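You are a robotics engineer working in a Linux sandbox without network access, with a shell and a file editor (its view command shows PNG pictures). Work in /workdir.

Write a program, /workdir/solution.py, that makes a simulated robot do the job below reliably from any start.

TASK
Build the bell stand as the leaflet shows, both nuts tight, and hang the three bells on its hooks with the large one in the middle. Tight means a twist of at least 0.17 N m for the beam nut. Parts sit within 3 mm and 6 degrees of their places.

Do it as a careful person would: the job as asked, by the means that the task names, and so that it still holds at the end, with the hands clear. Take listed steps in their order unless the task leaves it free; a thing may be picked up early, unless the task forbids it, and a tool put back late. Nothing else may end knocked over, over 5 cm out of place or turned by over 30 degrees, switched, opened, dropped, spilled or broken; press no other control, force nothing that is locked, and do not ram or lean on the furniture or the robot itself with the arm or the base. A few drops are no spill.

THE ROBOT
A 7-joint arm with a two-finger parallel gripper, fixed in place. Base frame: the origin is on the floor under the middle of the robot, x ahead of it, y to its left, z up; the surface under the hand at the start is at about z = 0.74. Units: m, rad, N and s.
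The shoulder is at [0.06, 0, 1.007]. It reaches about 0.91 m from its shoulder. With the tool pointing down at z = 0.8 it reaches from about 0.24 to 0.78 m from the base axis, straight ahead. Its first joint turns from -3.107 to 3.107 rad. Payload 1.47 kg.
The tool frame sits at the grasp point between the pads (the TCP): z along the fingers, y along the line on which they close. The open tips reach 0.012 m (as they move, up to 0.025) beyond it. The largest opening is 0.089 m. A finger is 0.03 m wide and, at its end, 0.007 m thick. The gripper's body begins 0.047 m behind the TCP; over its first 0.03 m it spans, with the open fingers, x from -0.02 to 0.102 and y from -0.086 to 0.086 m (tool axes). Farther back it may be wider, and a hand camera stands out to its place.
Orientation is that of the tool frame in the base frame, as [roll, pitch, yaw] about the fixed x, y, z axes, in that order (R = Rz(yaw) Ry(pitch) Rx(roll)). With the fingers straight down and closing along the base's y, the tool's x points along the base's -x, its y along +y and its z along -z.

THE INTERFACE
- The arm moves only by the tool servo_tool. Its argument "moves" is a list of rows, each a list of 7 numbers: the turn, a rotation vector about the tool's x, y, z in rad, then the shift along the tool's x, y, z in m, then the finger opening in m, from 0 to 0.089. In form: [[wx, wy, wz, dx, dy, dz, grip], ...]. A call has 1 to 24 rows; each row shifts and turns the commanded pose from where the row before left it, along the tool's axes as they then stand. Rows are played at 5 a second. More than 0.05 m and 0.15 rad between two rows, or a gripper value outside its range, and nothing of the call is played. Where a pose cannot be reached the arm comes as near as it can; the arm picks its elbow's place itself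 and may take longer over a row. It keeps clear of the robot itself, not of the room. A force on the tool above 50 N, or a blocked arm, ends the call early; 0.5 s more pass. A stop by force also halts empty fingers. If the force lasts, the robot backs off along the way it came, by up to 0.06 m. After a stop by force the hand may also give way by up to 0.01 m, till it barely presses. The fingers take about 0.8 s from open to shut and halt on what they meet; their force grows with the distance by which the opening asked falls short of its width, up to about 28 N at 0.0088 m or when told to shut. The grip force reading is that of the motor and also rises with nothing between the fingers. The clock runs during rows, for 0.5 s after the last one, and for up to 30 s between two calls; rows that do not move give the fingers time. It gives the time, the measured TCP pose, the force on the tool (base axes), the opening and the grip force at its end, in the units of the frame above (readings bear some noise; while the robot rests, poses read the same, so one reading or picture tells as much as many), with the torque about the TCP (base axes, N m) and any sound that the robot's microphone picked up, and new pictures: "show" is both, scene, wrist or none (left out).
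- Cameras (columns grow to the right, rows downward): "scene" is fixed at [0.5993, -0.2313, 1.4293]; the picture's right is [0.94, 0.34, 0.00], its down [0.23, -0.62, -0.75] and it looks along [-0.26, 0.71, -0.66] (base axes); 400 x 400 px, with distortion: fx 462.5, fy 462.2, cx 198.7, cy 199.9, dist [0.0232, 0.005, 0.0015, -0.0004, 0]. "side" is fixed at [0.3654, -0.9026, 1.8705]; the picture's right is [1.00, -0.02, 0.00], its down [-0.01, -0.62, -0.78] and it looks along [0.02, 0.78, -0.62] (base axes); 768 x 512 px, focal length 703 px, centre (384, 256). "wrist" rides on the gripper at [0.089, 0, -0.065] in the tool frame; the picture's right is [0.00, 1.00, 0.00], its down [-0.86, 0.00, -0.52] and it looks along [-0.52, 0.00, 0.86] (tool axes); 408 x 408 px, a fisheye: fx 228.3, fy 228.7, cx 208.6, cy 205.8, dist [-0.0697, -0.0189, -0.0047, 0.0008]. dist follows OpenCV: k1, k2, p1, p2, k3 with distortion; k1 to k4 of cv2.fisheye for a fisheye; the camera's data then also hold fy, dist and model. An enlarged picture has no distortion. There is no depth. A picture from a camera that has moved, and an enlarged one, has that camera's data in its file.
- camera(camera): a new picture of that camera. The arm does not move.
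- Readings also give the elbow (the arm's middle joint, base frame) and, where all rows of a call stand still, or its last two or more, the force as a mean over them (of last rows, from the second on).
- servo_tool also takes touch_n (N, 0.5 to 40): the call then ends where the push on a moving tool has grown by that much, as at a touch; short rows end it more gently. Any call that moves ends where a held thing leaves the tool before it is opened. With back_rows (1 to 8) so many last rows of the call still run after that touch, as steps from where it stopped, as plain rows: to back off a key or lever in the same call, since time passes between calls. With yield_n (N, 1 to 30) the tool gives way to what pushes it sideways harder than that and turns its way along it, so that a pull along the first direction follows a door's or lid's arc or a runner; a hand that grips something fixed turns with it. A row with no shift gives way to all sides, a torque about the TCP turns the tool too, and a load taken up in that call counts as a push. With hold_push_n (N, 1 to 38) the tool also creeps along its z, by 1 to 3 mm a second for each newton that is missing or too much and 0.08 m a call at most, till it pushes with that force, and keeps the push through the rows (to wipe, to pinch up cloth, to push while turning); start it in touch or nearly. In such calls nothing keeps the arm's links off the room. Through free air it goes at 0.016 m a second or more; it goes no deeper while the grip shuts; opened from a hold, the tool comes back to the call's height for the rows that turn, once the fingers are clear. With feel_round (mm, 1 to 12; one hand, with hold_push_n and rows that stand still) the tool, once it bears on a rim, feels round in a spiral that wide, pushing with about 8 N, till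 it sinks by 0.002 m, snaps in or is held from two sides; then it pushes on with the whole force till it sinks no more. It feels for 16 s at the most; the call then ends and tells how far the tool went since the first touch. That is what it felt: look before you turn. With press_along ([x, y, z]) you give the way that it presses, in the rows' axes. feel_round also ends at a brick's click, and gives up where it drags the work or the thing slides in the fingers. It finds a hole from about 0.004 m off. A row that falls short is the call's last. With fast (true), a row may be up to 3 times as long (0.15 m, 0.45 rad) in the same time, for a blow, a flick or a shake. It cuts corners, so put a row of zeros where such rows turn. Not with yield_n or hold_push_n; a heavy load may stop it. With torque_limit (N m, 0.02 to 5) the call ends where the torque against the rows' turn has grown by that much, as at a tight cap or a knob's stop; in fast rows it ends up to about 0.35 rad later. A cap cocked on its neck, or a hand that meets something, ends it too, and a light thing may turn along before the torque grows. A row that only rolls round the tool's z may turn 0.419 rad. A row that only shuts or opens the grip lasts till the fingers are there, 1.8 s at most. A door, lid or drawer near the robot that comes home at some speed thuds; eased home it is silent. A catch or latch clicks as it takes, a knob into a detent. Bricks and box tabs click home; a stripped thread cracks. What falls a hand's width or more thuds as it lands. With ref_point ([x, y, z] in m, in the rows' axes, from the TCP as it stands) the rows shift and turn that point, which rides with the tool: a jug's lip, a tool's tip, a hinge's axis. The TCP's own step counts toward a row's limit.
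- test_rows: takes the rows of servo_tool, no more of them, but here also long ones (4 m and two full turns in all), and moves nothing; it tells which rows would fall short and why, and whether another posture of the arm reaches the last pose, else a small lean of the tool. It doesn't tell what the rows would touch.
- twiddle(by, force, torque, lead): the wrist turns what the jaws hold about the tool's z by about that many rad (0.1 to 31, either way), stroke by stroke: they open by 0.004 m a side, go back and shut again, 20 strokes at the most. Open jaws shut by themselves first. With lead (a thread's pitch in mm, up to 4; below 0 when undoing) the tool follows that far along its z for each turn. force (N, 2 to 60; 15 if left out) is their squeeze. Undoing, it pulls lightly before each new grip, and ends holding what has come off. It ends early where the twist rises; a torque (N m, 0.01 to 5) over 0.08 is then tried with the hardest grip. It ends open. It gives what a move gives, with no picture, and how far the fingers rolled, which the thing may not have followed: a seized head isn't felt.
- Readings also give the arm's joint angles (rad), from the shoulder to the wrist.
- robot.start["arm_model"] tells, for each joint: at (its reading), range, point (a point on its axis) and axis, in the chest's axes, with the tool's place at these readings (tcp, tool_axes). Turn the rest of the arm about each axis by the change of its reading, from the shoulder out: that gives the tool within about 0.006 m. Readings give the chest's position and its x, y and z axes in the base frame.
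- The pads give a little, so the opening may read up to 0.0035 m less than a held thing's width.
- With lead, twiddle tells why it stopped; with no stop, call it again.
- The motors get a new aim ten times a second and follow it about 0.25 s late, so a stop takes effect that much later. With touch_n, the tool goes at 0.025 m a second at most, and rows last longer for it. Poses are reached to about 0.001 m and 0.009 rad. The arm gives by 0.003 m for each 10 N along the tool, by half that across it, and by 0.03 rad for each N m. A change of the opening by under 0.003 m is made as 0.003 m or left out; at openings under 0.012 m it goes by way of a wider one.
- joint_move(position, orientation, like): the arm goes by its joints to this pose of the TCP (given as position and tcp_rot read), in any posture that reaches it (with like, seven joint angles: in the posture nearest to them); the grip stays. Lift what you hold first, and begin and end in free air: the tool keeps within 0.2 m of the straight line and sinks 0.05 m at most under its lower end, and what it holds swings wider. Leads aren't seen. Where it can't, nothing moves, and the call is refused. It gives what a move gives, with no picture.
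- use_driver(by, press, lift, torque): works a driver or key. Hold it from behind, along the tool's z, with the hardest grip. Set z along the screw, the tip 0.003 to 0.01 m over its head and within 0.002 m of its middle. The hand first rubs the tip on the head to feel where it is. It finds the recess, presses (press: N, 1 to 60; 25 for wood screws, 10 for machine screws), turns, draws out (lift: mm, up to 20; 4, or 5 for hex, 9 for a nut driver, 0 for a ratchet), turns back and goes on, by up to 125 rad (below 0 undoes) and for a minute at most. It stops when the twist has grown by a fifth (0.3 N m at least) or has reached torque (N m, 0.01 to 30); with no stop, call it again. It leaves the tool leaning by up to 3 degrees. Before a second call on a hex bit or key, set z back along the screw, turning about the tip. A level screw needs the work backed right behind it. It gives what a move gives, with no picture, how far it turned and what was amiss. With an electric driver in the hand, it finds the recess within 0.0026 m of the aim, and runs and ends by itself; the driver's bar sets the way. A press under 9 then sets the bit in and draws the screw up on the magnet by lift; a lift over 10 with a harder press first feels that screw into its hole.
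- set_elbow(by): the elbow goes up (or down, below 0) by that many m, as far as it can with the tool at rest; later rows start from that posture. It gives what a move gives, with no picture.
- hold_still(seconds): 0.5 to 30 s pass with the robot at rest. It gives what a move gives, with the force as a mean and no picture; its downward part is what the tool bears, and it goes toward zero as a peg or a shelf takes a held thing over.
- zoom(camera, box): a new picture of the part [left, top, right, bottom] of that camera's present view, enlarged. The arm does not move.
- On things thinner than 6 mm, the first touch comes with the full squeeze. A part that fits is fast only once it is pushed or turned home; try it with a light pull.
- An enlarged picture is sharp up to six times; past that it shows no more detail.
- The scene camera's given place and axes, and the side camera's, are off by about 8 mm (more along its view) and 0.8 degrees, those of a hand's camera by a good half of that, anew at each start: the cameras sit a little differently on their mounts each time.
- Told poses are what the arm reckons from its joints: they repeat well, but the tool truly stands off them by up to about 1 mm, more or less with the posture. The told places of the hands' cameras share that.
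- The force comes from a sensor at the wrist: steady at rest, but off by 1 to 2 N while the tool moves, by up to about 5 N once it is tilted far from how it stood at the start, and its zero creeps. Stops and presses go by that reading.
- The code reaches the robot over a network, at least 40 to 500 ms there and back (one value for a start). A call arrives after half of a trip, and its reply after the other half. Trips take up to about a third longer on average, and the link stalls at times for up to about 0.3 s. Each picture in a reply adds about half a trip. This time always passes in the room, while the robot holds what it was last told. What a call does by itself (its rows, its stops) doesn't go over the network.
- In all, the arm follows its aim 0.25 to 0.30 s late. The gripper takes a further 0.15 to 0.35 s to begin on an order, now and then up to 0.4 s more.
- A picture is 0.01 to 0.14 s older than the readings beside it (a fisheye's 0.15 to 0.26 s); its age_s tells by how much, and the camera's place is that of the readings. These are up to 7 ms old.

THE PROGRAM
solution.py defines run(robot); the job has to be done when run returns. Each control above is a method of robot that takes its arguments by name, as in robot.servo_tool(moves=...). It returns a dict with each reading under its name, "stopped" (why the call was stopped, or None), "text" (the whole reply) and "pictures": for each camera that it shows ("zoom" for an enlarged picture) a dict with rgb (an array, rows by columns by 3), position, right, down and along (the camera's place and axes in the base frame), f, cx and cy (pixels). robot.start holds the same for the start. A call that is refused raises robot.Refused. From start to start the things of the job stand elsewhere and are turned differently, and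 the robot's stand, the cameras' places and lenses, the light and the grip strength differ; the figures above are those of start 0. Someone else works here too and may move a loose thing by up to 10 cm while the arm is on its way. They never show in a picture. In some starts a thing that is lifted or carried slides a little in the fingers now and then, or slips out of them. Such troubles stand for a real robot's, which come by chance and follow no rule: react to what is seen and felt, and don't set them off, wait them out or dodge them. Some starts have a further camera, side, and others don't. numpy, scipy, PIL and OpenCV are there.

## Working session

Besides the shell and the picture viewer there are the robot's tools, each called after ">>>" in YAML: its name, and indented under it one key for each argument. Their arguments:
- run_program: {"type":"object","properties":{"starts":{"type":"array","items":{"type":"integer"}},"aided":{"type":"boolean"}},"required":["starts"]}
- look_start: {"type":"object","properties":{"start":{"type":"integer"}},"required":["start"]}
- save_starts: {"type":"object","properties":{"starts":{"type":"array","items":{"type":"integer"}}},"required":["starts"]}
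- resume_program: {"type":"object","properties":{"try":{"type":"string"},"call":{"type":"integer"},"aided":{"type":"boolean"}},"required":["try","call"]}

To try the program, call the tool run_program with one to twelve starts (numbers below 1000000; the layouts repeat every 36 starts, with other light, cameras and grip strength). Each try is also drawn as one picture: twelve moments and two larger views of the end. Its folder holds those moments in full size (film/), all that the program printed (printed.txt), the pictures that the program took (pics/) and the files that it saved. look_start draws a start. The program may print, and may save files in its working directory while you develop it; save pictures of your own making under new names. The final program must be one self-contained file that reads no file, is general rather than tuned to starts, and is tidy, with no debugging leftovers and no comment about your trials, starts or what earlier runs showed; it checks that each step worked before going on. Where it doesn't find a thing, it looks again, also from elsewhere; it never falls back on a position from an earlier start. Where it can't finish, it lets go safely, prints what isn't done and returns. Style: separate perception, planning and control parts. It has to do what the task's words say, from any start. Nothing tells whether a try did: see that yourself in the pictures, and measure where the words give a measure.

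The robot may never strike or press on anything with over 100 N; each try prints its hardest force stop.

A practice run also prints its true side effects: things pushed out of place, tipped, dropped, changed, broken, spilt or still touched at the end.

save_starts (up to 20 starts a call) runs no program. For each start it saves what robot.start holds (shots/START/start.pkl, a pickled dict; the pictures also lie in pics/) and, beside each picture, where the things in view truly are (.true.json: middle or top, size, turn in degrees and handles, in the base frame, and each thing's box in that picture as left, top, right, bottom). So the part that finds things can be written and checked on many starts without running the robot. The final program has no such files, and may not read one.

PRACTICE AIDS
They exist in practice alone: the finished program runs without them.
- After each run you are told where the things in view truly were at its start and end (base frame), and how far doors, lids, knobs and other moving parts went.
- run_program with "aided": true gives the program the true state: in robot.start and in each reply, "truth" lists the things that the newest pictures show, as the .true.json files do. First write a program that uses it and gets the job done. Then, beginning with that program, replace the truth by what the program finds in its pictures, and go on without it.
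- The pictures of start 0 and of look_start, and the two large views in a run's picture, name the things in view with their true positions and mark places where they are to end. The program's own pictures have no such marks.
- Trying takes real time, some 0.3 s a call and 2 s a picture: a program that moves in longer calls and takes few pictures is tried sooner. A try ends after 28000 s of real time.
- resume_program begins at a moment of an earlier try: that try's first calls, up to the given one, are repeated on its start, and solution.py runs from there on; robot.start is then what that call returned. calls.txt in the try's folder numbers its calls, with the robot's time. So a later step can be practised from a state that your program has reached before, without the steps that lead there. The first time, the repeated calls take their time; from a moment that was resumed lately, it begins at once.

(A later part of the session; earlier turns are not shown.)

```bash
cd /workdir && cat src/30_perception.py
```

```text
# ======================================================================================
# Perception
# ======================================================================================

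WIDE_FOCAL, WIDE_SIZE, WIDE_CENTRE = 228.0, (640, 480), np.array([320.0, 280.0])

Match = namedtuple("Match", "view points pixels normals weights offsets backed")
Prior = namedtuple("Prior", "pose sigmas axes pivot")


def picture_pose(picture):
    axes = np.column_stack([picture["right"], picture["down"], picture["along"]])
    return frame(Rotation.from_matrix(axes).as_matrix(), picture["position"])


class HandCamera:
    """The fisheye on the hand: its told mount and what calibration adds to that."""

    def __init__(self, start):
        self.lens = start["pictures"]["wrist"]
        axes = Rotation.from_matrix(np.array(start["arm_model"]["tool_axes"]).T).as_matrix()
        self.told_mount = inverse(frame(axes, start["position"])) @ picture_pose(self.lens)
        self.error = np.zeros(7)  # shift, turn and relative focal length
        self.tint = None
        grid = np.stack(np.meshgrid(*map(np.arange, WIDE_SIZE)), -1)
        self.wide_map = self.raw_pixels((grid - WIDE_CENTRE) / WIDE_FOCAL).astype(np.float32)
        size = np.array(self.lens["rgb"].shape[1::-1])
        self.wide_valid = (((self.wide_map > 2) & (self.wide_map < size - 3)).all(-1)
                           & (np.linalg.norm(self.wide_map - size / 2, axis=-1) < 0.51 * size[0]))

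    @property
    def mount(self):
        return self.told_mount @ shift(self.error[:3]) @ spin(self.error[3:6])

    def raw_pixels(self, slopes):
        """Where lines of sight (x / z, y / z) fall in the fisheye's own picture."""
        lens = self.lens
        radius = np.linalg.norm(slopes, axis=-1, keepdims=True) + 1e-9
        theta = np.arctan(radius)
        bent = theta * (1 + sum(k * theta ** (2 * i + 2) for i, k in enumerate(lens["dist"])))
        return slopes / radius * bent * (lens["f"], lens["fy"]) + (lens["cx"] - .5, lens["cy"] - .5)

    def zoom_box(self, tool, points):
        """The box of the fisheye's picture that holds the points, or None if they are outside."""
        local = apply(inverse(tool @ self.mount), points)
        local = local[local[:, 2] > 0.45 * np.linalg.norm(local, axis=1)]
        if not len(local):
            return None
        pixels = self.raw_pixels(local[:, :2] / local[:, 2:])
        middle, half = (pixels.min(0) + pixels.max(0)) / 2, np.ptp(pixels, axis=0) / 2
        half = np.maximum(half + 4, 28)
        size = self.lens["rgb"].shape[1::-1]
        low, high = np.clip(middle - half, 8, size), np.clip(middle + half, 0, np.array(size) - 8)
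        return [int(v) for v in (*low, *high)] if (high - low > 15).all() else None


class View:
    """One picture of the hand camera, without distortion, with a map of how brassy it is."""

    def __init__(self, picture, camera, opening):
        self.camera, self.opening = camera, opening
        self.tool = picture_pose(picture) @ inverse(camera.told_mount)
        rgb = np.asarray(picture["rgb"], np.float32)
        if picture.get("model") == "fisheye":
            rgb = cv2.remap(rgb, camera.wide_map, None, cv2.INTER_LINEAR)
            self.told_focal, self.centre, valid = WIDE_FOCAL, WIDE_CENTRE, camera.wide_valid
        else:
            rgb = cv2.GaussianBlur(rgb, (0, 0), 0.8)
            self.told_focal = picture["f"]
            self.centre = np.array([picture["cx"], picture["cy"]]) - 0.5
            valid = np.ones(rgb.shape[:2], bool)
        self.size, self.valid = np.array(rgb.shape[1::-1]), valid
        self.free = valid & ~self.cover(self.behind_hand, 3 * MM)
        light = rgb.mean(2)
        usable = self.free if self.free.mean() > 0.05 else valid
        self.light = light / max(np.percentile(light[usable], 30), 10)
        yellow = (rgb[..., 1] - rgb[..., 2]) / (rgb[..., 1] + rgb[..., 2] + 20)
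        self.tint = np.median(yellow[usable & (self.light < 1.1)])
        self.yellow = yellow - (self.tint if camera.tint is None else camera.tint)
        brass = np.maximum(np.clip((self.yellow - 0.03) / 0.08, 0, 1),
                           0.8 * np.clip((self.light - 1.8) / 0.6, 0, 1))
        self.image = np.dstack([rgb, brass]).astype(np.float32)
        self.glaring = (light > 200) | (self.light > 2.6)

    @property
    def pose(self):
        return self.tool @ self.camera.mount

    @property
    def focal(self):
        return self.told_focal * (1 + self.camera.error[6])

    def project(self, points):
        """Pixels and depths of points."""
        local = apply(inverse(self.pose), points)
        depth = local[..., 2]
        return self.focal * local[..., :2] / np.maximum(depth, 5 * MM)[..., None] + self.centre, depth

    def rays(self, pixels):
        slopes = (np.asarray(pixels) - self.centre) / self.focal
        return np.concatenate([slopes, np.ones_like(slopes[..., :1])], -1) @ self.pose[:3, :3].T

    def hit(self, pixel, height):
        """Where a pixel's line of sight meets a level plane, 3 m away at most."""
        eye, ray = self.pose[:3, 3], self.rays(pixel)
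        return eye + ray * min((height - eye[2]) / min(ray[2], -1e-3), 3)

    def sample(self, image, pixels, outside=0):
        """An image's values at the nearest pixels."""
        cells = np.round(pixels).astype(int)
        inside = ((cells >= 0) & (cells < self.size)).all(-1)
        cells = np.clip(cells, 0, self.size - 1)
        return np.where(inside, image[cells[..., 1], cells[..., 0]], outside)

    def behind_hand(self, points, margin=0.0):
        """Whether the fingers or the palm hide each point."""
        eye = self.camera.mount[:3, 3]
        way = apply(inverse(self.tool), points) - eye
        way[np.abs(way) < 1e-9] = 1e-9
        boxes = hand_boxes(self.opening)[:-2] + margin * np.array([[-1], [1]])
        crossing = (boxes - eye) / way[:, None, None]
        enter, leave = crossing.min(2).max(2), crossing.max(2).min(2)
        return ((enter < leave) & (enter < 1) & (leave > 0)).any(1)

    def cover(self, hides, *args):
        """The mask of the pixels where hides(points) holds for points far away."""
        grid = np.stack(np.meshgrid(*(np.arange(2, n + 2, 5) for n in self.size)), -1)
        hidden = hides(self.pose[:3, 3] + 2 * self.rays(grid.reshape(-1, 2)), *args)
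        hidden = hidden.reshape(grid.shape[:2]).astype(np.float32)
        return cv2.resize(hidden, tuple(int(n) for n in self.size)) > 0.2


def paint(canvas, pixels, spans, values=None):
    """Fill the convex pieces of a projected shape."""
    fixed = np.round(np.clip(pixels, -4000, 4000) * 16).astype(np.int32)
    for k, (a, b) in enumerate(spans):
        value = 1 if values is None else float(values[k])
        cv2.fillConvexPoly(canvas, cv2.convexHull(fixed[a:b]), value, shift=4)
    return canvas


class Scenery:
    """What else shows in a view: the depth of other parts, the hand and the leaflet."""

    def __init__(self, view, scene, without=None):
        self.view, self.scene, self.leaflet = view, scene, leaflet_solid(scene.leaflet, 2 * MM)
        self.depth = np.full(view.size[::-1], 9.0, np.float32)
        for part in (part for part in scene.parts if part is not without):
            pixels, depth = view.project(apply(part.pose, part.shape.vertices))
            if depth.min() < 0.02 or (pixels.max(0) < 0).any() or (pixels.min(0) > view.size).any():
                continue
            pieces = sorted(((depth[a:b].mean(), (a, b)) for a, b in part.shape.spans), reverse=True)
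            depths, spans = zip(*pieces)
            self.depth = np.minimum(self.depth, paint(np.full_like(self.depth, 9), pixels, spans, depths))
        self.depth = cv2.erode(self.depth, np.ones((5, 5)))

    def test(self, points):
        """For each point, whether it is in sight, and whether something bright is behind it."""
        view = self.view
        pixels, depth = view.project(points)
        other = view.sample(self.depth, pixels, 9)
        seen = view.sample(view.valid, pixels, False) & (depth > 0.02) & (other > depth + 0.02)
        seen &= ((pixels > 3) & (pixels < view.size - 4)).all(1) & ~view.behind_hand(points, 0.7 * MM)
        eye = view.pose[:3, 3]
        seen &= ~self.leaflet.hides(eye, points)
        return seen, (other < 8) | self.off_table(eye + 10 * (points - eye))

    def off_table(self, points):
        """Whether the line of sight to each far point ends on the leaflet or the wall."""
        eye, wall = self.view.pose[:3, 3], inverse(self.scene.wall)[0]
        way = points - eye
        ground = eye + way * ((self.scene.table - eye[2]) / np.minimum(way[:, 2:], -1e-3))
        return self.leaflet.hides(eye, points) | (ground @ wall[:3] + wall[3] > -3 * MM)

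    def open_ground(self):
        """The mask of the pixels that show neither the hand, the leaflet, the wall nor a known part."""
        behind = cv2.dilate(self.view.cover(self.off_table).astype(np.uint8), np.ones((5, 5)))
        return self.view.free & (self.depth > 8) & (behind == 0)


def outline(view, shape, pose):
    """Points on a shape's outline in a view: in its own frame, as pixels, and their normals."""
    pixels, depth = view.project(apply(pose, shape.vertices))
    low = np.maximum(pixels.min(0), 0) - 4
    extent = np.minimum(pixels.max(0), view.size) + 4 - low
    if (extent < 9).any() or depth.min() < 0.01:
        return np.zeros((0, 3)), np.zeros((0, 2)), np.zeros((0, 2))
    mask = paint(np.zeros((2 * extent[::-1] + 1).astype(int), np.uint8), 2 * (pixels - low), shape.spans)
    spacing = np.clip(extent.max() / 70, 1.5, 4)
    starts, ends, shares = [], [], []
    for a, b in shape.spans:
        hull = a + cv2.convexHull(pixels[a:b].astype(np.float32), returnPoints=False)[:, 0]
        after = np.roll(hull, -1)
        lengths = np.linalg.norm(pixels[after] - pixels[hull], axis=1)
        run = np.concatenate([[0], np.cumsum(lengths)])
        at = np.arange(spacing / 2, run[-1], spacing)
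        k = np.searchsorted(run, at) - 1
        starts.append(hull[k])
        ends.append(after[k])
        shares.append((at - run[k]) / lengths[k])
    i, j, share = map(np.concatenate, (starts, ends, shares))
    along = pixels[j] - pixels[i]
    spots = pixels[i] + share[:, None] * along
    normals = along[:, ::-1] * (1, -1) / np.linalg.norm(along, axis=1, keepdims=True)
    keep = ((spots > 0) & (spots < view.size - 1)).all(1)
    for out in (0.9, 2.5):
        cells = np.clip(np.round(2 * (spots + out * normals - low)), 0, np.array(mask.shape[::-1]) - 1)
        keep &= mask[cells[:, 1].astype(int), cells[:, 0].astype(int)] == 0
    share = share * depth[i] / (share * depth[i] + (1 - share) * depth[j])
    points = shape.vertices[i] + share[:, None] * (shape.vertices[j] - shape.vertices[i])
    return points[keep], spots[keep], normals[keep]


def match_edges(scenery, shape, pose, reach):
    """Look for the brass edge within reach pixels of each visible outline point."""
    view = scenery.view
    points, pixels, normals = outline(view, shape, pose)
    seen, backed = scenery.test(apply(pose, points))
    points, pixels, normals, backed = points[seen], pixels[seen], normals[seen], backed[seen]
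    if not len(points):
        return Match(view, points, pixels, normals, np.zeros(0), np.zeros(0), backed)
    steps = np.arange(-np.ceil(reach) - 3, np.ceil(reach) + 3.01, 0.5)
    probes = (pixels[:, None] + steps[:, None] * normals[:, None]).astype(np.float32)
    values = cv2.remap(view.image, probes, None, cv2.INTER_LINEAR, borderMode=cv2.BORDER_REPLICATE)
    change = values[:, 8:-4, :3] - values[:, 4:-8, :3]
    contrast = np.sqrt((change ** 2).mean(2) + 4 * (change[..., 1] - change[..., 2]) ** 2)
    leaving = np.clip(values[:, :-12, 3] - values[:, 12:, 3], 0, 1)
    leaving[backed] = np.maximum(leaving[backed], 0.3)
    peak = np.zeros(contrast.shape, bool)
    peak[:, 1:-1] = (contrast[:, 1:-1] >= contrast[:, :-2]) & (contrast[:, 1:-1] > contrast[:, 2:])
    strength = peak * contrast / (contrast + 15) * (0.05 + leaving)
    steps = steps[6:-6]
    best = (strength * np.exp(-0.5 * (steps / (0.7 * reach)) ** 2)).argmax(1).clip(1, len(steps) - 2)
    rows = np.arange(len(best))
    before, at, after = (contrast[rows, best + k] for k in (-1, 0, 1))
    bend = np.minimum(before - 2 * at + after, -1e-6)
    offsets = steps[best] + 0.5 * np.clip(0.5 * (before - after) / bend, -1, 1)
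    return Match(view, points, pixels + offsets[:, None] * normals, normals,
                 strength[rows, best], offsets, backed)


def displaced(prior, change):
    """The prior's pose, shifted and turned about its pivot along its axes."""
    return shift(prior.axes @ change[:3]) @ spin(prior.axes @ change[3:], prior.pivot) @ prior.pose


def resting_prior(shape, pose, slide=15 * MM, height=0.5 * MM):
    """A part on a level surface slides and turns freely; one on its side also rolls."""
    centre = apply(pose, shape.centre)
    if pose[2, 2] > 0.9:
        turn = 1e-4 if shape.turned else 0.3
        return Prior(pose, np.array([slide, slide, height, 0.002, 0.002, turn]), np.eye(3), centre)
    along = unit(pose[:3, 2] * (1, 1, 0))
    axes = np.column_stack([along, np.cross(Z, along), Z])
    roll, pitch = (1e-4, 0.01) if shape.turned else (0.2, 0.04)
    return Prior(pose, np.array([slide, slide, height + 0.3 * MM, roll, pitch, 0.3]), axes, centre)


def held_prior(pose, tool, slide=5 * MM, swing=0.15):
    """A held part stays between the pads, but can slide along them and swing about the grip."""
    return Prior(pose, np.array([slide, 0.4 * MM, slide, 0.02, swing, 0.03]), tool[:3, :3],
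                 apply(tool, 0.01 * Z))


def fit_pose(sceneries, shape, prior, search):
    """Fit a shape's outline to the edges in some views, from up to search metres off.

    Returns the pose and the last edge matches.
    """
    change, pose = np.zeros(6), prior.pose
    scales = [s.view.focal / max(s.view.project(apply(pose, shape.centre))[1], 0.05) for s in sceneries]
    for stage in (1, 0.7, 0.5, 0.3, 0.2, 0.1, 0, 0):
        reaches = [np.clip(stage * search * scale, 3, 45) for scale in scales]
        matches = [match_edges(s, shape, pose, reach) for s, reach in zip(sceneries, reaches)]
        for _ in range(3):
            normal, pull = np.diag(prior.sigmas ** -2.0), change * prior.sigmas ** -2.0
            for match, reach in zip(matches, reaches):
                view, points = match.view, apply(pose, match.points)
                pixels, depth = view.project(points)
                miss = ((pixels - match.pixels) * match.normals).sum(1)
                slope = np.column_stack([view.focal * match.normals,
                                         -((pixels - view.centre) * match.normals).sum(1)])
                slope = slope / depth[:, None] @ view.pose[:3, :3].T
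                lever = points - prior.pivot - prior.axes @ change[:3]
                jacobian = np.hstack([slope @ prior.axes, np.cross(lever, slope) @ prior.axes])
< truncated lines 287-319 >
... that no known part explains, as (point, radius), largest first."""
    view, table = scenery.view, scenery.scene.table
    ground = scenery.open_ground & (cv2.erode(scenery.depth, np.ones((5, 5))) > 8)
    yellow = (view.yellow > 0.085) & ground
    brass = cv2.morphologyEx((yellow | (view.glaring & ground)).astype(np.uint8),
                             cv2.MORPH_CLOSE, np.ones((5, 5)))
    count, labels, stats, centres = cv2.connectedComponentsWithStats(brass)
    patches = []
    for k in range(1, count):
        point = view.hit(centres[k], table + 0.02)
        metres = view.project(point)[1] / view.focal
        area = stats[k, cv2.CC_STAT_AREA] * metres ** 2
        if area < 150 * MM ** 2 or np.linalg.norm(point[:2]) > 1.05 or metres > 2.3 * MM:
            continue
        patch = (labels == k).astype(np.uint8)
        rim = (cv2.dilate(patch, np.ones((9, 9))) > cv2.dilate(patch, np.ones((5, 5)))) & ground
        if rim.any() and (view.light[rim] < 1.6).mean() > 0.5:
            radius = np.linalg.norm(np.argwhere(patch)[:, ::-1] - centres[k], axis=1).max() * metres
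            if radius < 0.3 and view.light[patch > 0].max() > 1.8 and yellow[patch > 0].mean() > 0.1:
                patches.append((area, point, radius))
    return [patch[1:] for patch in sorted(patches, key=lambda patch: -patch[0])]


def guess_poses(scenery, point, kinds, each=3):
    """For each kind, the resting poses whose silhouettes best cover the brass round a point."""
    view, table = scenery.view, scenery.scene.table
    pixel, depth = view.project(point)
    scale = min(1.0, depth / view.focal / (0.9 * MM))
    ground = scenery.open_ground.astype(np.float32)
    brass = view.image[..., 3] * ground * ((view.yellow > 0.03) | view.glaring)
    ground, brass = (cv2.resize(image.astype(np.float32), None, fx=scale, fy=scale,
                                interpolation=cv2.INTER_AREA) for image in (ground, brass))
    count, labels = cv2.connectedComponents((cv2.dilate(brass, np.ones((3, 3))) > 0.5).astype(np.uint8))
    if count < 2:
        return []
    cells = np.argwhere(labels)
    nearness = np.exp(-((cells[:, ::-1] - pixel * scale) ** 2).sum(1) / (2 * 15 ** 2))
    brass = brass * (labels == np.bincount(labels[labels > 0], nearness + 1e-9).argmax())
    area, pad = brass.sum(), 40
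    ground, brass = (np.pad(image, pad) for image in (ground, brass))
    guesses = []
    for kind in kinds:
        shape, scored = SHAPES[kind], []
        for rest in shape.rests:
            height = apply(rest, shape.points.mean(0))
            middle = view.hit(pixel, table + height[2])
            pose = shift(middle - height) @ rest
            pixels = view.project(apply(pose, shape.vertices))[0] * scale
            low = pixels.min(0) - 1
            size = (pixels.max(0) + 2 - low).astype(int)[::-1]
            if (size >= brass.shape).any():
                continue
            mask = paint(np.zeros(size, np.float32), pixels - low, shape.spans)
            if not 0.15 * area < mask.sum() < 2.5 * area:
                continue
            covered, visible = (cv2.matchTemplate(image, mask, cv2.TM_CCORR) for image in (brass, ground))
            overlap = covered / (area + 2 * (visible - covered) + 0.3 * (mask.sum() - visible))
            _, score, _, corner = cv2.minMaxLoc(overlap)
            moved = view.hit(pixel + (np.array(corner) - pad - low) / scale, middle[2])
            scored.append((score, shift(moved - middle) @ pose))
        chosen = []
        for score, pose in sorted(scored, key=lambda entry: -entry[0]):
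            if len(chosen) < each and all(np.linalg.norm(turn_between(pose, other)) > 28 * DEG
                                          for _, _, other in chosen):
                chosen.append((score, kind, pose))
        guesses += chosen
    return sorted(guesses, key=lambda guess: -guess[0])


def identify(scenery, point, kinds, height_error=0.7 * MM):
    """The part that best explains the brass round a point, or None."""
    guesses = guess_poses(scenery, point, kinds)
    best, best_merit = None, 0.0
    for overlap, kind, pose in guesses[:8]:
        if overlap < 0.55 * guesses[0][0]:
            break
        shape = SHAPES[kind]
        prior = resting_prior(shape, pose, height=height_error)
        pose, matches = fit_pose([scenery], shape, prior, 4 * MM + 2 * height_error)
        agreement, count = support(matches)
        visible, brassy = brass_share(scenery, shape, pose)
        merit = agreement ** 2 * overlap
        if agreement > 0.6 and count > 25 and visible > 0.55 and brassy > 0.85 and merit > best_merit:
            best, best_merit = Part(kind, pose), merit
    return best


def calibrate(camera, sightings, table):
    """Fit the camera's mount, the table's height and the parts' poses to all sightings.

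    A sighting is (part, edge match). Returns the table's height; the rest is set in place.
    """
    parts = list(dict.fromkeys(part for part, _ in sightings))
    priors = [resting_prior(part.shape, shift((table - part.bottom) * Z) @ part.pose, 0.03, 0.3 * MM)
              for part in parts]
    sigmas = np.concatenate([[8 * MM] * 3, [0.01] * 3, [0.003], [2 * MM]] + [p.sigmas for p in priors])

    def settle(scaled):
        values = scaled * sigmas
        camera.error = values[:7]
        for part, prior, change in zip(parts, priors, values[8:].reshape(-1, 6)):
            part.pose = shift(values[7] * Z) @ displaced(prior, change)
        return table + values[7]

    def misses(scaled):
        settle(scaled)
        rows = [scaled]
        for part, match in sightings:
            pixels, depth = match.view.project(apply(part.pose, match.points))
            miss = ((pixels - match.pixels) * match.normals).sum(1) * depth / match.view.focal
            weights = match.weights / (1 + match.offsets ** 2)
            rows.append(miss / (0.15 * MM) * np.sqrt(6 * weights / max(weights.sum(), 20)))
        return np.concatenate(rows)

    return settle(least_squares(misses, np.zeros(len(sigmas)), method="lm").x)


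def whiteness(views, points, leaflet=None):
    """How much lighter than the table some points look, from 0 to 1; 0.5 where they don't show."""
    total, seen = np.zeros((2, len(points)))
    for view in views:
        eye, (pixels, depth) = view.pose[:3, 3], view.project(points)
        weight = view.sample(view.free, pixels, False) * (depth > 0.1)
        weight = weight / np.maximum(np.linalg.norm(points - eye, axis=1), 0.1) ** 6
        if leaflet is not None:
            weight *= ~leaflet.hides(eye, points)
        total += weight * np.clip(view.sample(view.light, pixels) - 1.4, 0, 1)
        seen += weight
    return np.where(seen > 0, total / np.maximum(seen, 1e-6), 0.5).astype(np.float32)


def find_leaflet(views, table):
    """The leaflet's pose, from its bright front edge on the dark table, or None."""
    cell, half = 4 * MM, 275
    axis = (np.arange(2 * half + 1) - half) * cell
    ground = np.dstack([*np.meshgrid(axis, axis), np.full((len(axis),) * 2, table)])
    white = whiteness(views, ground.reshape(-1, 3)).reshape(ground.shape[:2])
    width = int(round(LEAFLET_WIDTH / cell))
    end = width // 2
    best = (0.35, None)
    for bearing in np.arange(-180, 180, 1.0):
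        turning = cv2.getRotationMatrix2D((half, half), bearing, 1)
        turned = cv2.warpAffine(white, turning, white.shape, borderValue=0.5)[:, half:]
        strip, spot = cv2.blur(turned, (3, width - 4)), cv2.blur(turned, (3, 5))
        behind, corner = np.roll(strip, -2, 1), np.roll(spot, -3, 1)
        edges = [behind - np.roll(strip, 2, 1)]
        edges += [np.roll(corner, side * (end - 3), 0) - np.roll(corner, side * (end + 3), 0)
                  for side in (-1, 1)]
        _, score, _, (x, y) = cv2.minMaxLoc(0.6 * np.minimum.reduce(edges) + 0.4 * edges[0])
        if score > best[0]:
            best = (score, spin(bearing * DEG * Z) @ shift([x * cell, (y - half) * cell, table]))
    return best[1]


def find_wall(views, leaflet):
    """A pose on the table's back edge, x into the wall; at the leaflet's back if none shows."""
    depths, beside = np.arange(-8, 60) * 3 * MM + LEAFLET_DEPTH, np.arange(-0.6, 0.6, 0.01)
    grid = np.array(list(itertools.product(depths, beside[np.abs(beside) > 0.23], [0])))
    best = (0.1, leaflet @ shift(LEAFLET_DEPTH * X))
    for turn in np.arange(-4, 4.1, 0.5) * DEG:
        pose = leaflet @ spin(turn * Z)
        white = whiteness(views, apply(pose, grid), leaflet_solid(leaflet, 15 * MM))
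        profile = white.reshape(len(depths), -1).mean(1)
        rise = profile[4:] - profile[:-4]
        if rise.max() > best[0]:
            best = (rise.max(), pose @ shift(depths[rise.argmax() + 2] * X))
    return best[1]


class Eyes:
    """Takes pictures with the hand camera and keeps the scene in step with them."""

    def __init__(self, robot, hand, scene):
        self.robot, self.hand, self.scene = robot, hand, scene
        self.camera = HandCamera(robot.start)

    def view(self, points=None, margin=0.0):
        """A new picture: the whole, or a close-up round some points (None if they are outside)."""
        self.hand.settle()
        if points is None:
            picture = self.robot.camera(camera="wrist")["pictures"]["wrist"]
        else:
            around = margin * np.vstack([np.eye(3), -np.eye(3)])
            box = self.camera.zoom_box(self.hand.pose, (points[:, None] + around).reshape(-1, 3))
            if box is None:
                return None
            picture = self.robot.zoom(camera="wrist", box=box)["pictures"]["zoom"]
        view = View(picture, self.camera, self.hand.width)
        if self.scene.held:
            self.scene.held.pose = view.tool @ self.scene.grip
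        return view

    def size_up(self, views):
        """Find the leaflet, the wall and, roughly, the base. Returns whether all were found."""
        scene = self.scene
        self.camera.tint = np.median([view.tint for view in views])
        scene.leaflet = find_leaflet(views, scene.table)
        if scene.leaflet is None:
            return False
        scene.wall = find_wall(views, scene.leaflet)
        patches = [(scenery, point, radius) for scenery in (Scenery(view, scene) for view in views)
                   for point, radius in brass_patches(scenery) if radius > 0.07]
        for scenery, point, _ in sorted(patches, key=lambda patch: patch[0].view.project(patch[1])[1]):
            base = identify(scenery, point, ["base"], 6 * MM)
            if base:
                scene.parts = [base]
                return True
        return False

    def calibrate(self, views):
        """Fit the camera's mount to views of the base from different sides."""
        scene, base = self.scene, self.scene.first("base")
        for search, height in ((20 * MM, 8 * MM), (6 * MM, 2 * MM), (2 * MM, 0.5 * MM)):
            prior = resting_prior(base.shape, base.pose, height=height)
            fits = [fit_pose([Scenery(view, scene, base)], base.shape, prior, search)[1] for view in views]
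            sightings = [(base, matches[0]) for matches in fits if support(matches)[0] > 0.7]
            if len(sightings) < 4:
                return False
            scene.table = calibrate(self.camera, sightings, scene.table)
        return True

    def scan(self):
        """Drop the loose parts that have left their places, and add those that have turned up."""
        scene, view = self.scene, self.view()
        confirmed = []
        for part in scene.loose():
            visible, brassy = brass_share(Scenery(view, scene, part), part.shape, part.pose)
            if visible > 0.4 and view.project(part.centre)[1] < 0.55:
                if brassy < 0.75:
                    scene.parts.remove(part)
                else:
                    confirmed.append(part)
        tried = []
        while len(tried) < 12:
            patches = [(point, radius) for point, radius in brass_patches(Scenery(view, scene))
                       if all(np.linalg.norm(point - other) > 0.015 for other in tried)]
            kinds = set(scene.missing()) | {part.kind for part in scene.loose() if part not in confirmed}
            if not patches or not kinds:
                break
            point, radius = patches[0]
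            tried.append(point)
            if not scene.missing() and np.linalg.norm(point - view.tool[:3, 3]) > 0.35:
                continue
            close = self.view(point[None], 1.3 * radius + 0.015)
            part = close and identify(Scenery(close, scene), point, sorted(kinds))
            if part and self.admit(part, confirmed):
                confirmed.append(part)

    def admit(self, part, confirmed):
        """Add a part to the scene, in place of one of its kind that may have been moved."""
        scene = self.scene
        if part.kind not in scene.missing():
            doubtful = [other for other in scene.loose() if other.kind == part.kind and other not in confirmed]
            gone = min(doubtful, key=lambda other: np.linalg.norm(other.centre - part.centre))
            if np.linalg.norm(gone.centre - part.centre) > 0.16:
                return False
            scene.parts.remove(gone)
        scene.parts.append(part)
        return True

    def fit(self, part, prior_of, search):
        """The part's pose in a new close-up, or None if it does not show where it is expected."""
        view = self.view(part.points[::10], search + 4 * MM)
        if view is None:
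            return None
        scenery = Scenery(view, self.scene, part)
        pose, matches = fit_pose([scenery], part.shape, prior_of(view), search)
        agreement, count = support(matches)
        brassy = brass_share(scenery, part.shape, pose)[1]
        return pose if agreement > 0.65 and count > 20 and brassy > 0.8 else None

    def locate(self, part, search=6 * MM):
        """Measure where a part rests on the table. Returns whether it was found."""
        level = Part(part.kind, tipped(part.pose, 0) if part.upright else part.pose)
        rest = shift((self.scene.table - level.bottom) * Z) @ level.pose
        pose = self.fit(part, lambda view: resting_prior(part.shape, rest), search)
        if pose is not None and part.kind == "base":
            self.scene.move_base(pose)
        elif pose is not None:
            part.pose = pose
        return pose is not None

    def check_grip(self):
        """Measure how the held part lies in the hand. Returns whether it was found there."""
        scene, part = self.scene, self.scene.held
        part.pose = self.hand.pose @ scene.grip
        for search in (5 * MM, 15 * MM):
            tools = []
            pose = self.fit(part, lambda view: tools.append(view.tool) or held_prior(part.pose, view.tool), search)
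            if pose is not None:
                part.pose, scene.grip = pose, inverse(tools[0]) @ pose
                return True
        return False
```

```bash
cd /workdir && sed -n 283,322p src/30_perception.py
```

```text
                                         -((pixels - view.centre) * match.normals).sum(1)])
                slope = slope / depth[:, None] @ view.pose[:3, :3].T
                lever = points - prior.pivot - prior.axes @ change[:3]
                jacobian = np.hstack([slope @ prior.axes, np.cross(lever, slope) @ prior.axes])
                spread = reach / 3
                weights = 0.3 * match.weights / (spread ** 2 + miss ** 2)
                normal += jacobian.T @ (jacobian * weights[:, None])
                pull += jacobian.T @ (weights * miss)
            change = change - np.linalg.solve(normal, pull)
            pose = displaced(prior, change)
    return pose, matches


def support(matches):
    """The share of an outline that has an edge where it should, and how many points tell so."""
    agree = total = 0.0
    for match in matches:
        trust = np.where(match.backed, 0.3, 1.0)
        tolerance = max(1.3, match.view.focal / 500)
        agree += trust @ ((np.abs(match.offsets) < tolerance) & (match.weights > 0.08))
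        total += trust.sum()
    return agree / max(total, 1.0), total


def brass_share(scenery, shape, pose):
    """How much of a shape is in sight, and how much of that looks like brass."""
    points = apply(pose, shape.points)
    seen = scenery.test(points)[0]
    if not seen.any():
        return 0.0, 0.0
    view = scenery.view
    brass = cv2.dilate(view.image[..., 3], np.ones((3, 3)))
    return seen.mean(), (view.sample(brass, view.project(points[seen])[0]) > 0.35).mean()


def brass_patches(scenery):
    """Brass on the dark table that no known part explains, as (point, radius), largest first."""
    view, table = scenery.view, scenery.scene.table
    ground = scenery.open_ground & (cv2.erode(scenery.depth, np.ones((5, 5))) > 8)
    yellow = (view.yellow > 0.085) & ground
```

```bash
cd /workdir && cat src/40_planning.py
```

```text
# ======================================================================================
# Planning
# ======================================================================================

Grasp = namedtuple("Grasp", "grip width opening cost drag")  # grip: the part in the tool frame
Move = namedtuple("Move", "grasp goal seat cost")  # with no seat, the goal is on the table

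BACK_OFF = shift(-0.07 * Z)  # from a grasp to where the hand comes in from and leaves to
LIFT = shift(0.035 * Z)
TRAVEL_ROOM = 15 * MM
CAMERA = np.array([0.089, 0, -0.065])


class Arm:
    """The arm's kinematics. Postures are planned with the elbow up, well within the limits."""

    LOW = np.array([-2.4, -0.85, -0.1, 0.6, -2.4, -1.2, -2.85])
    HIGH = np.array([2.4, 1.7, 0.1, 3.08, 2.4, 2.5, 2.85])
    EASY_LOW = np.array([-2.0, -0.3, -0.1, 0.95, -1.6, -0.8, -2.1])
    EASY_HIGH = np.array([2.0, 1.4, 0.1, 2.6, 1.6, 2.1, 2.1])

    def __init__(self, start):
        model = start["arm_model"]
        chest = frame(np.array(start["chest axes"]).T, start["chest position"])
        self.rest, self.points = np.array(model["at"]), apply(chest, model["point"])
        self.axes = np.array([unit(chest[:3, :3] @ axis) for axis in model["axis"]])
        axes = Rotation.from_matrix(np.array(model["tool_axes"]).T).as_matrix()
        self.tool = chest @ frame(axes, model["tcp"])
        self.shoulder = self.points[0]
        self.home = self.solve([hand_pose(self.shoulder + (0.42, 0, 0.12), 0)])[0][0]

    def forward(self, joints):
        """For each row of joint angles the tool's pose, and the joints' points and axes."""
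        moved = np.tile(np.eye(4), (len(joints), 1, 1))
        step, points, axes = moved.copy(), [], []
        for point, axis, angles in zip(self.points, self.axes, (joints - self.rest).T):
            points.append(moved[:, :3, :3] @ point + moved[:, :3, 3])
            axes.append(moved[:, :3, :3] @ axis)
            step[:, :3, :3] = Rotation.from_rotvec(np.outer(angles, axis)).as_matrix()
            step[:, :3, 3] = point - step[:, :3, :3] @ point
            moved = moved @ step
        return moved @ self.tool, np.stack(points, 1), np.stack(axes, 1)

    def solve(self, tools):
        """For each tool pose a posture and its strain, which is infinite where there is none."""
        tools = np.asarray(tools).reshape(-1, 4, 4)
        wrists = tools[:, :3, 3] - 0.22 * tools[:, :3, 2] - self.shoulder
        joints = np.tile([0, 0.1, 0, 1.7, 0, 1.1, 0], (len(tools), 1))
        joints[:, 0] = np.arctan2(wrists[:, 1], wrists[:, 0])
        joints[:, 6] = wrap(joints[:, 0] - np.arctan2(tools[:, 1, 0] + tools[:, 0, 1],
                                                      tools[:, 0, 0] - tools[:, 1, 1]))
        strain = np.full(len(tools), np.inf)
        active = np.flatnonzero(np.linalg.norm(wrists, axis=1) < 0.76)
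        for _ in range(22):
            if not len(active):
                break
            now, points, axes = self.forward(joints[active])
            turn = Rotation.from_matrix(tools[active, :3, :3] @ now[:, :3, :3].swapaxes(1, 2))
            miss = np.hstack([tools[active, :3, 3] - now[:, :3, 3], 0.3 * turn.as_rotvec()])
            slopes = np.dstack([np.cross(axes, now[:, None, :3, 3] - points), 0.3 * axes])
            slopes[:, 2] = 0
            normal = slopes.swapaxes(1, 2) @ slopes + 1e-4 * np.eye(6)
            step = (slopes @ np.linalg.solve(normal, miss[..., None]))[..., 0]
            joints[active] += step / np.maximum(np.abs(step).max(1, keepdims=True) / 0.4, 1)
            done = np.linalg.norm(miss, axis=1) < 0.2 * MM
            if done.any():
                strain[active[done]] = 1e-3 / np.linalg.eigvalsh(normal[done])[:, 0]
            active = active[~done]
        joints[:, 6] = wrap(joints[:, 6])
        within = ((joints > self.LOW) & (joints < self.HIGH)).all(1) & (strain < 3)
        strain += 3 * np.maximum(self.EASY_LOW - joints, joints - self.EASY_HIGH).clip(0).sum(1)
        return joints, np.where(within, strain, np.inf)

    def links(self, joints):
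        """Centres and radii of spheres round the forearm and the wrist."""
        tools, points, _ = self.forward(joints)
        elbow, wrist, flange = points[:, 3], points[:, 5], points[:, 6]
        centres = [elbow + share * (wrist - elbow) for share in (0.2, 0.4, 0.6, 0.8, 1)]
        centres += [flange + depth * tools[:, :3, 2] for depth in (-0.09, -0.05, -0.01)]
        return np.stack(centres, 1), np.array([0.08, 0.075, 0.07, 0.075, 0.08, 0.058, 0.052, 0.046])


def box_gap(points, boxes):
    """The least distance between points and boxes, up to 5 cm."""
    points = points[((points > boxes.min((0, 1)) - 0.05) & (points < boxes.max((0, 1)) + 0.05)).all(1)]
    outside = np.maximum(boxes[:, 0] - points[:, None], points[:, None] - boxes[:, 1]).clip(0)
    return np.sqrt((outside ** 2).sum(2).min(initial=0.05 ** 2))


def table_room(tools, opening, table):
    """For each tool pose, the room to spare between the hand and the table."""
    heights = tools[:, 2, :3] @ hand_points(opening)[:128].T + tools[:, 2, 3:] - table
    return np.minimum(heights[:, :16].min(1) - 1 * MM, heights[:, 96:].min(1) - 5 * MM)


class Room:
    """How much room the robot and its load have, beyond the least gap that each thing needs."""

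    def __init__(self, scene, arm, without=None):
        self.arm, self.table, self.leaflet = arm, scene.table, leaflet_solid(scene.leaflet)
        self.wall = inverse(scene.wall)[0]
        self.stand, self.loose = (
            cKDTree(np.vstack([part.points for part in group if part is not without] + [-Z]))
            for group in (scene.stand(), scene.loose()))
        self.ground = scene.ground

    def free_map(self):
        cells = np.stack(np.meshgrid(*[np.arange(-220, 221)] * 2, indexing="ij"), -1)
        points = np.dstack([cells * 5 * MM, np.full(cells.shape[:2], self.table)])
        free = (self.ground.distance(points) < 0.02) & (self.leaflet.distance(points) > 0.02)
        taken = np.round(np.vstack([self.stand.data, self.loose.data])[:, :2] / (5 * MM))
        free[tuple(taken.astype(int).clip(-220, 220).T + 220)] = False
        return cv2.distanceTransform(free.astype(np.uint8), cv2.DIST_L2, 5) * 5 * MM

    def free_round(self, points):
        """How far the bare table reaches round each point."""
        cells = np.round(points[..., :2] / (5 * MM)).astype(int).clip(-220, 220) + 220
        return self.free_map[cells[..., 0], cells[..., 1]]

    def fixtures(self, points, radii=0.0):
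        to_wall = -(points @ self.wall[:3] + self.wall[3])
        return (np.minimum(self.leaflet.distance(points), to_wall) - radii).min() - 8 * MM

    def for_load(self, points, seating=False):
        trees = [self.loose] if seating else [self.loose, self.stand]
        gap = min(tree.query(points, distance_upper_bound=0.05)[0].min() for tree in trees)
        return min(gap - 4 * MM, self.fixtures(points))

    def along(self, tools, joints, opening, load=None, seating=False, least=0.0):
        """The least room at some tool poses. The load is points in the tool frame."""
        room = table_room(tools, opening, self.table).min()
        if room < least:
            return room
        room, boxes = 0.03, hand_boxes(opening)
        spheres, radii = self.arm.links(joints)
        for tool, centres in zip(tools, spheres):
            room = min(room, self.fixtures(apply(tool, hand_points(opening))),
                       self.fixtures(centres, radii), (centres[:, 2] - radii).min() - self.table)
            for tree, gap in ((self.stand, 2 * MM), (self.loose, 4 * MM)):
                room = min(room, box_gap(apply(inverse(tool), tree.data), boxes) - gap,
                           (tree.query(centres, distance_upper_bound=0.12)[0] - radii).min() - gap)
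            if load is not None:
                room = min(room, self.for_load(apply(tool, load), seating))
            if room < least:
                break
        return room

    def through(self, stops, opening, load=None, seating=False):
        """The least room on straight ways through some tool poses; below 0 if out of reach."""
        tools = np.array(list(straight_way(stops, 15 * MM, 0.12)))
        joints, strain = self.arm.solve(tools)
        if not np.isfinite(strain).all() or np.abs(np.diff(joints, axis=0)).max(initial=0) > 0.5:
            return -1.0
        return self.along(tools, joints, opening, load, seating)


def pad_on(point, bearing, lean, width, depth, aside=0.0):
    """The tool with a point between its pads, so deep behind their tips and aside along x."""
    return hand_pose(point, bearing, lean) @ shift([-aside, 0, depth - fingertip(width)])


def standing_grasps(part):
    """(tool, width, cost, drag) for a part that stands on its foot."""
    kind, yaw = part.kind, azimuth(part.pose[:3, 0])
    all_round, both_ways = np.arange(0, 360, 15) * DEG, (yaw, yaw + np.pi)
    if kind == "pillar":
        head = apply(part.pose, 0.101 * Z)
        for bearing, lean in itertools.product(all_round, np.array([0, 15, 30, 45]) * DEG):
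            yield pad_on(head, bearing, lean, 19 * MM, 25 * MM), 19 * MM, 2 * lean, False
    elif kind == "nut":
        for bearing in all_round:
            yield pad_on(apply(part.pose, 11 * MM * Z), bearing, 0, 25 * MM, 8.5 * MM), 25 * MM, 0, False
        for bearing, lean in itertools.product(all_round, np.array([25, 45]) * DEG):
            yield rest_tips(hand_pose(part.pose[:3, 3], bearing, lean), 25 * MM, part), 25 * MM, 2, False
    elif kind in BELLS:
        ring, depth = apply(part.pose, RING_HEIGHT[kind] * Z), (14 if kind == BELLS[0] else 10) * MM
        for bearing, lean in itertools.product(both_ways, np.array([-20, -10, 10, 20, 35]) * DEG):
            tool = pad_on(ring, bearing + np.pi / 2, lean, 26 * MM, depth, 2 * MM * np.sign(lean))
            yield tool, 26 * MM, 2 * abs(lean), False
    elif kind == "beam":
        for bearing, lean in itertools.product(both_ways, np.array([0, 15, 30, 45, 55]) * DEG):
            tool = rest_tips(hand_pose(part.pose[:3, 3], bearing, lean), 4 * MM, part, 12 * MM)
            yield tool, 4 * MM, 3 * lean, False
            for x in (-85 * MM, 85 * MM):
                tool = hand_pose(apply(part.pose, x * X), bearing, lean)
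                yield rest_tips(tool, 18 * MM, part), 18 * MM, 1 + lean, True
            for x in (-HOOK_SPACING, 0, HOOK_SPACING):
                tool = hand_pose(apply(part.pose, [x, -35 * MM, 0]), bearing + np.pi / 2, lean)
                yield rest_tips(tool, 5 * MM, part), 5 * MM, 2 + lean + 10 * abs(x), True


def rest_tips(tool, width, part, height=1.5 * MM):
    """Shift a tool so that its pads are over where its TCP was, their tips just above a part's foot."""
    tips = np.array([(x, 0, fingertip(width)) for x in (-15 * MM, 15 * MM)]) @ tool[:3, :3].T
    low = tips[tips[:, 2].argmin()]
    anchor = tips.mean(0) + min(1, 2.5 * np.hypot(*tool[:2, 2])) * (low - tips.mean(0))
    return shift([-anchor[0], -anchor[1], part.bottom + height - tool[2, 3] - low[2]]) @ tool


WAISTS = {"pillar": (45, 21), "nut": (11, 25), "small bell": (18, 29), "large bell": (22, 38)}


def lying_grasps(part):
    """(tool, width, cost, drag) for a part on its side: across its waist, or end to end."""
    height, width = np.array(WAISTS[part.kind]) * MM
    axis = part.pose[:3, 2]
    toward_foot = azimuth(-axis)
    for way, lean in itertools.product((0, np.pi), np.array([-30, -15, 0, 15, 30, 45, 60]) * DEG):
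        tool = rest_tips(hand_pose(apply(part.pose, height * Z), toward_foot + way, lean), width, part)
        tips = apply(inverse(part.pose) @ tool, [(x * MM, 0, fingertip(width)) for x in (-15, 15)])
        if tool[:3, 2] @ axis < -0.1:
            tool = shift(max(2 * MM - tips[:, 2].min(), 0) * unit(axis * (1, 1, 0))) @ tool
        yield tool, width, abs(lean), False
    if part.kind == "nut":
        for way, skew, lean in itertools.product((-90, 90), (0, -20, 20), (0, 20, 35, 50)):
            tool = hand_pose(part.centre, toward_foot + (way + skew) * DEG, lean * DEG)
            yield rest_tips(tool, 34 * MM, part), 34 * MM, 2 + (lean + 4 * abs(skew)) * DEG, True


class Planner:
    """Finds the moves that bring a part to its seat, and ways for the arm between them."""

    def __init__(self, scene, arm):
        self.scene, self.arm = scene, arm

    def next_move(self, parts, seats, joints):
        """The part to take next and the first move of its shortest route to one of the seats."""
        for count in (1, 2, 3):
            found = []
            for part in parts:
                room = Room(self.scene, self.arm, part)
                grasps = self.grasps(part, joints)
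                fitting = [seat for seat in seats if seat.kind == part.kind]
                move = self.route(part, grasps, fitting, count, room)
                if move:
                    found.append((part, move))
            if found:
                return min(found, key=lambda entry: entry[1].cost)
        raise Trouble(f"no way was found to move the {parts[0].kind}")

    def onward(self, grasp, seats):
        """The best move for the held part as it lies in the hand, or None."""
        part, room = self.scene.held, Room(self.scene, self.arm)
        grasps = [grasp._replace(grip=self.scene.grip)]
        for count, ahead in ((1, True), (2, True), (3, True), (2, False), (3, False)):
            move = self.route(part, grasps, seats if ahead else [], count, room)
            if move:
                return move
        return None

    def grasps(self, part, joints=None):
        """The grasps on a part that are in reach, the easiest first."""
        options = list((standing_grasps if part.upright else lying_grasps)(part))
        postures, strains = self.arm.solve([option[0] for option in options])
        if joints is not None:
            strains += 0.4 * np.abs(postures - joints).max(1)
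        grasps = [Grasp(inverse(tool) @ part.pose, width, round(width + 14 * MM, 3), cost + strain, drag)
                  for (tool, width, cost, drag), strain in zip(options, strains) if strain < np.inf]
        return sorted(grasps, key=lambda grasp: grasp.cost)

    def route(self, part, grasps, seats, count, room, wanted=4):
        """The first move of a route of so many moves to one of the seats, or None."""
        moves, looks_ahead = [], 60 if wanted > 1 else 6
        for grasp in grasps:
            if len(moves) == wanted or looks_ahead <= 0 or any(move.cost < grasp.cost for move in moves):
                break
            if count == 1:
                options = self.seat_moves(part, grasp, seats, room)
                if not options:
                    continue
            elif (rest := self.rest_for(part, grasp, count == 2)) is None:
                continue
            spare = 0.03 if part is self.scene.held else self.pick_room(part, grasp, room)
            if spare < 0:
                continue
            for move in (options if count == 1 else self.table_moves(part, grasp, rest, room))[:30]:
                least = min(spare, self.place_room(part, move, room))
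                if least < 0:
                    continue
                cost = move.cost + 1.5 * max(1 - least / (12 * MM), 0)
                if count > 1 and seats:
                    there, looks_ahead = Part(part.kind, self.at_rest(move.goal)), looks_ahead - 1
                    later = self.route(there, self.grasps(there), seats, count - 1, room, 1)
                    if later is None and looks_ahead > 0:
                        continue
                    if later is None:
                        break
                    cost += later.cost
                moves.append(move._replace(cost=cost))
                break
        return min(moves, key=lambda move: move.cost, default=None)

    def at_rest(self, pose):
        """Where a part settles that is let go on the table."""
        if pose[2, 2] < np.cos(20 * DEG):
            return pose
        return frame(tipped(pose, 0)[:3, :3], [*pose[:2, 3], self.scene.table])

    def ranked(self, grasp, goals, seats, costs):
        """Moves to those goals that are in reach, the cheapest first."""
        costs = grasp.cost + np.array(costs) + self.arm.solve(np.array(goals) @ inverse(grasp.grip))[1]
        return [Move(grasp, goals[k], seats[k], costs[k]) for k in np.argsort(costs) if costs[k] < np.inf]

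    def seat_moves(self, part, grasp, seats, room):
        """Moves to the seats, in each way that the part fits them."""
        coaxial = grasp.grip[2, 2] < -np.cos(4 * DEG) and np.linalg.norm(grasp.grip[:2, 3]) < 3 * MM
        if grasp.drag or (part.kind == "nut" and not coaxial):
            return []
        turns = np.arange(0, 360, 15 if part.kind in ("pillar", "nut") else 180) * DEG
        options = [(self.scene.seat_pose(seat) @ spin(turn * Z), seat) for seat in seats for turn in turns]
        goals, seats = zip(*options)
        costs = [self.hook_cost(goal, room) if part.kind == "beam" else 0.0 for goal in goals]
        return self.ranked(grasp, goals, seats, costs)

    def hook_cost(self, beam, room):
        """How hard it will be to get at the hooks of a beam that is put on this way round."""
        stops = [hand_pose(apply(beam, ring + x * X), azimuth(beam[:3, 1]) + way, lean)
                 for x in (-HOOK_SPACING, HOOK_SPACING) for way, lean in ((0, 0.2), (np.pi, -0.2))
                 for ring in RING_PATH[[0, -1]]]
        strains = self.arm.solve(stops)[1]
        cramped = [room.fixtures(apply(stop, hand_points(0.04))) < 0.02 for stop in stops]
        worst = (strains + 3 * np.array(cramped)).reshape(2, 2, 2).max(2).min(1).max()
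        return 2 * min(worst, 10) + 0.5 * (beam[:3, 1] @ self.scene.leaflet[:3, 0] < 0)

    def rest_for(self, part, grasp, stand_up):
        """The pose over the origin in which a grasp can set a part down, or None."""
        if part.upright or (stand_up and part.kind == "pillar"):
            tips = [0]
        elif stand_up:
            tips = [0, 12 * DEG]
        else:
            lying = part.shape.rests[-1] if part is self.scene.held else part.pose
            tips = [np.arccos(lying[2, 2])]
        for tip in [] if grasp.drag and stand_up and not part.upright else tips:
            rest = Part(part.kind, tipped(part.pose, tip))
            pose = shift([*-rest.centre[:2], self.scene.table - rest.bottom]) @ rest.pose
            if table_room((pose @ inverse(grasp.grip))[None], grasp.opening, self.scene.table)[0] > 0:
                return pose
        return None

    def table_moves(self, part, grasp, rest, room):
        """Moves that set a part down on the bare table: for each turn, to a few spots."""
        steps = np.arange(-14, 15) * 0.025
        spots = part.centre * (1, 1, 0) + np.array(list(itertools.product(steps, steps, [0])))
        spots = spots[room.free_round(spots) > 0.02]
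        reach = np.linalg.norm((spots - self.arm.shoulder)[:, :2], axis=1)
        spot_costs = (np.linalg.norm((spots - part.centre)[:, :2], axis=1) * (8 if grasp.drag else 3)
                      + 15 * np.maximum(np.abs(reach - 0.53) - 0.11, 0))
        tilt_cost = 1.0 if np.cos(20 * DEG) < rest[2, 2] < np.cos(2 * DEG) else 0.0
        goals, costs = [], []
        for turn in (np.arange(-60, 61, 15) if grasp.drag else np.arange(-180, 180, 30)) * DEG:
            turned = spin(turn * Z) @ rest
            free = room.free_round(spots[:, None] + apply(turned, part.shape.points[::12])).min(1)
            total = np.where(free > 0.014, spot_costs + 2.5 * np.maximum(1 - free / 0.07, 0), np.inf)
            for _ in range(4):
                if total.min(initial=np.inf) < np.inf:
                    best = total.argmin()
                    goals.append(shift(spots[best]) @ turned)
                    costs.append(total[best] + tilt_cost + 0.15 * abs(turn))
                    total += 1.5 * (np.linalg.norm(spots - spots[best], axis=1) < 0.1)
                    total[best] = np.inf
        return self.ranked(grasp, goals, [None] * len(goals), costs) if goals else []

    def pick_room(self, part, grasp, room):
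        """The least room while the hand comes in to a grasp and lifts the part."""
        if box_gap(apply(grasp.grip, part.shape.points), hand_boxes(grasp.opening)) < 1 * MM:
            return -1.0
        tool = part.pose @ inverse(grasp.grip)
        return room.through([tool @ BACK_OFF, tool] + ([] if grasp.drag else [LIFT @ tool]), grasp.opening)

    def way_to_goal(self, part, move):
        """The tool's poses on the last stretch of a move."""
        tool = move.goal @ inverse(move.grasp.grip)
        if move.grasp.drag:
            return [part.pose @ inverse(move.grasp.grip), tool]
        return [shift(offset) @ tool for offset in self.scene.way_in(move.seat)] if move.seat else [
            LIFT @ tool, tool]

    def place_room(self, part, move, room):
        """The least room while the part goes to its goal and the hand leaves it."""
        grasp, stops = move.grasp, self.way_to_goal(part, move)
        load = apply(grasp.grip, part.shape.points[::3])
        least = room.through(stops, round(grasp.width, 3), load, move.seat is not None)
        if least >= 0:
            least = min(least, room.through([stops[-1], stops[-1] @ BACK_OFF], grasp.opening))
        return least

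    def viewpoints(self, point, distance, joints):
        """Poses high over the table from which the camera looks at a point, the nearest first."""
        scene, room = self.scene, Room(self.scene, self.arm)
        sight = spin(-22 * DEG * Y)[:3, 2]
        tools = np.array([hand_pose(point, bearing * DEG, lean * DEG) @ shift(-distance * sight - CAMERA)
                          for bearing in range(0, 360, 30) for lean in (-12, 5, 22, 40)])
        postures, strains = self.arm.solve(tools)
        costs = strains + np.abs(postures - joints).max(1)
        high = table_room(tools, OPEN, scene.table) > 0.17
        return [tools[k] for k in np.argsort(costs) if costs[k] < np.inf and high[k]
                and room.along(tools[[k]], postures[[k]], OPEN, self.load()) >= TRAVEL_ROOM
                and not room.leaflet.hides(apply(tools[k], CAMERA), point[None])[0]]

    def load(self):
        scene = self.scene
        return apply(scene.grip, scene.held.shape.points[::3]) if scene.held else None

    def escapes(self, joints):
        """Chains of postures that lead from one up and away from the table."""
        tool = self.arm.forward(joints[None])[0][0]
        postures, strains = self.arm.solve([shift(rise * Z) @ tool for rise in (0.06, 0.12, 0.18)])
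        raised = list(postures[strains < np.inf])
        home = np.array([joints[0], *self.arm.home[1:6], np.clip(joints[6], -2.4, 2.4)])
        chains = [[]] + [[posture] for posture in raised] + [[(joints + home) / 2], [home]]
        return chains + [[posture, home] for posture in raised[-1:]]

    def path(self, joints, tool, opening):
        """The postures through which joint moves take the tool clear to a pose."""
        postures, strains = self.arm.solve([tool])
        if strains[0] == np.inf:
            raise Trouble("a pose is out of reach")
        room, load, goal = Room(self.scene, self.arm), self.load(), postures[0]

        def room_at(postures, least=-1.0):
            tools = self.arm.forward(postures)[0]
            sinks = tools[:, 2, 3].min() < tools[[0, -1], 2, 3].min() - 0.03
            return -1.0 if sinks else room.along(tools, postures, opening, load, least=least)

        @functools.lru_cache(None)
        def room_between(a, b):
            count = int(np.abs(np.subtract(a, b)) @ (30, 35, 15, 25, 12, 12, 6)) + 2
            return room_at(np.linspace(a, b, count), min(most, 0))

        most = min(TRAVEL_ROOM, room_at(joints[None]) - 2 * MM, room_at(goal[None]) - 2 * MM)
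        options = sorted(([joints, *out, *back[::-1], goal]
                          for out, back in itertools.product(self.escapes(joints), self.escapes(goal))),
                         key=lambda stops: np.abs(np.diff(stops, axis=0)).sum() + len(stops))
        for need, stops in itertools.product(np.minimum([most, 8 * MM, 3 * MM], most), options):
            if all(room_between(tuple(a), tuple(b)) >= need for a, b in zip(stops, stops[1:])):
                return [posture for a, b in zip(stops, stops[1:])
                        for posture in np.linspace(a, b, int(abs(b[0] - a[0]) / 1.2) + 2)[1:]]
        raise Trouble("no clear path was found")
```

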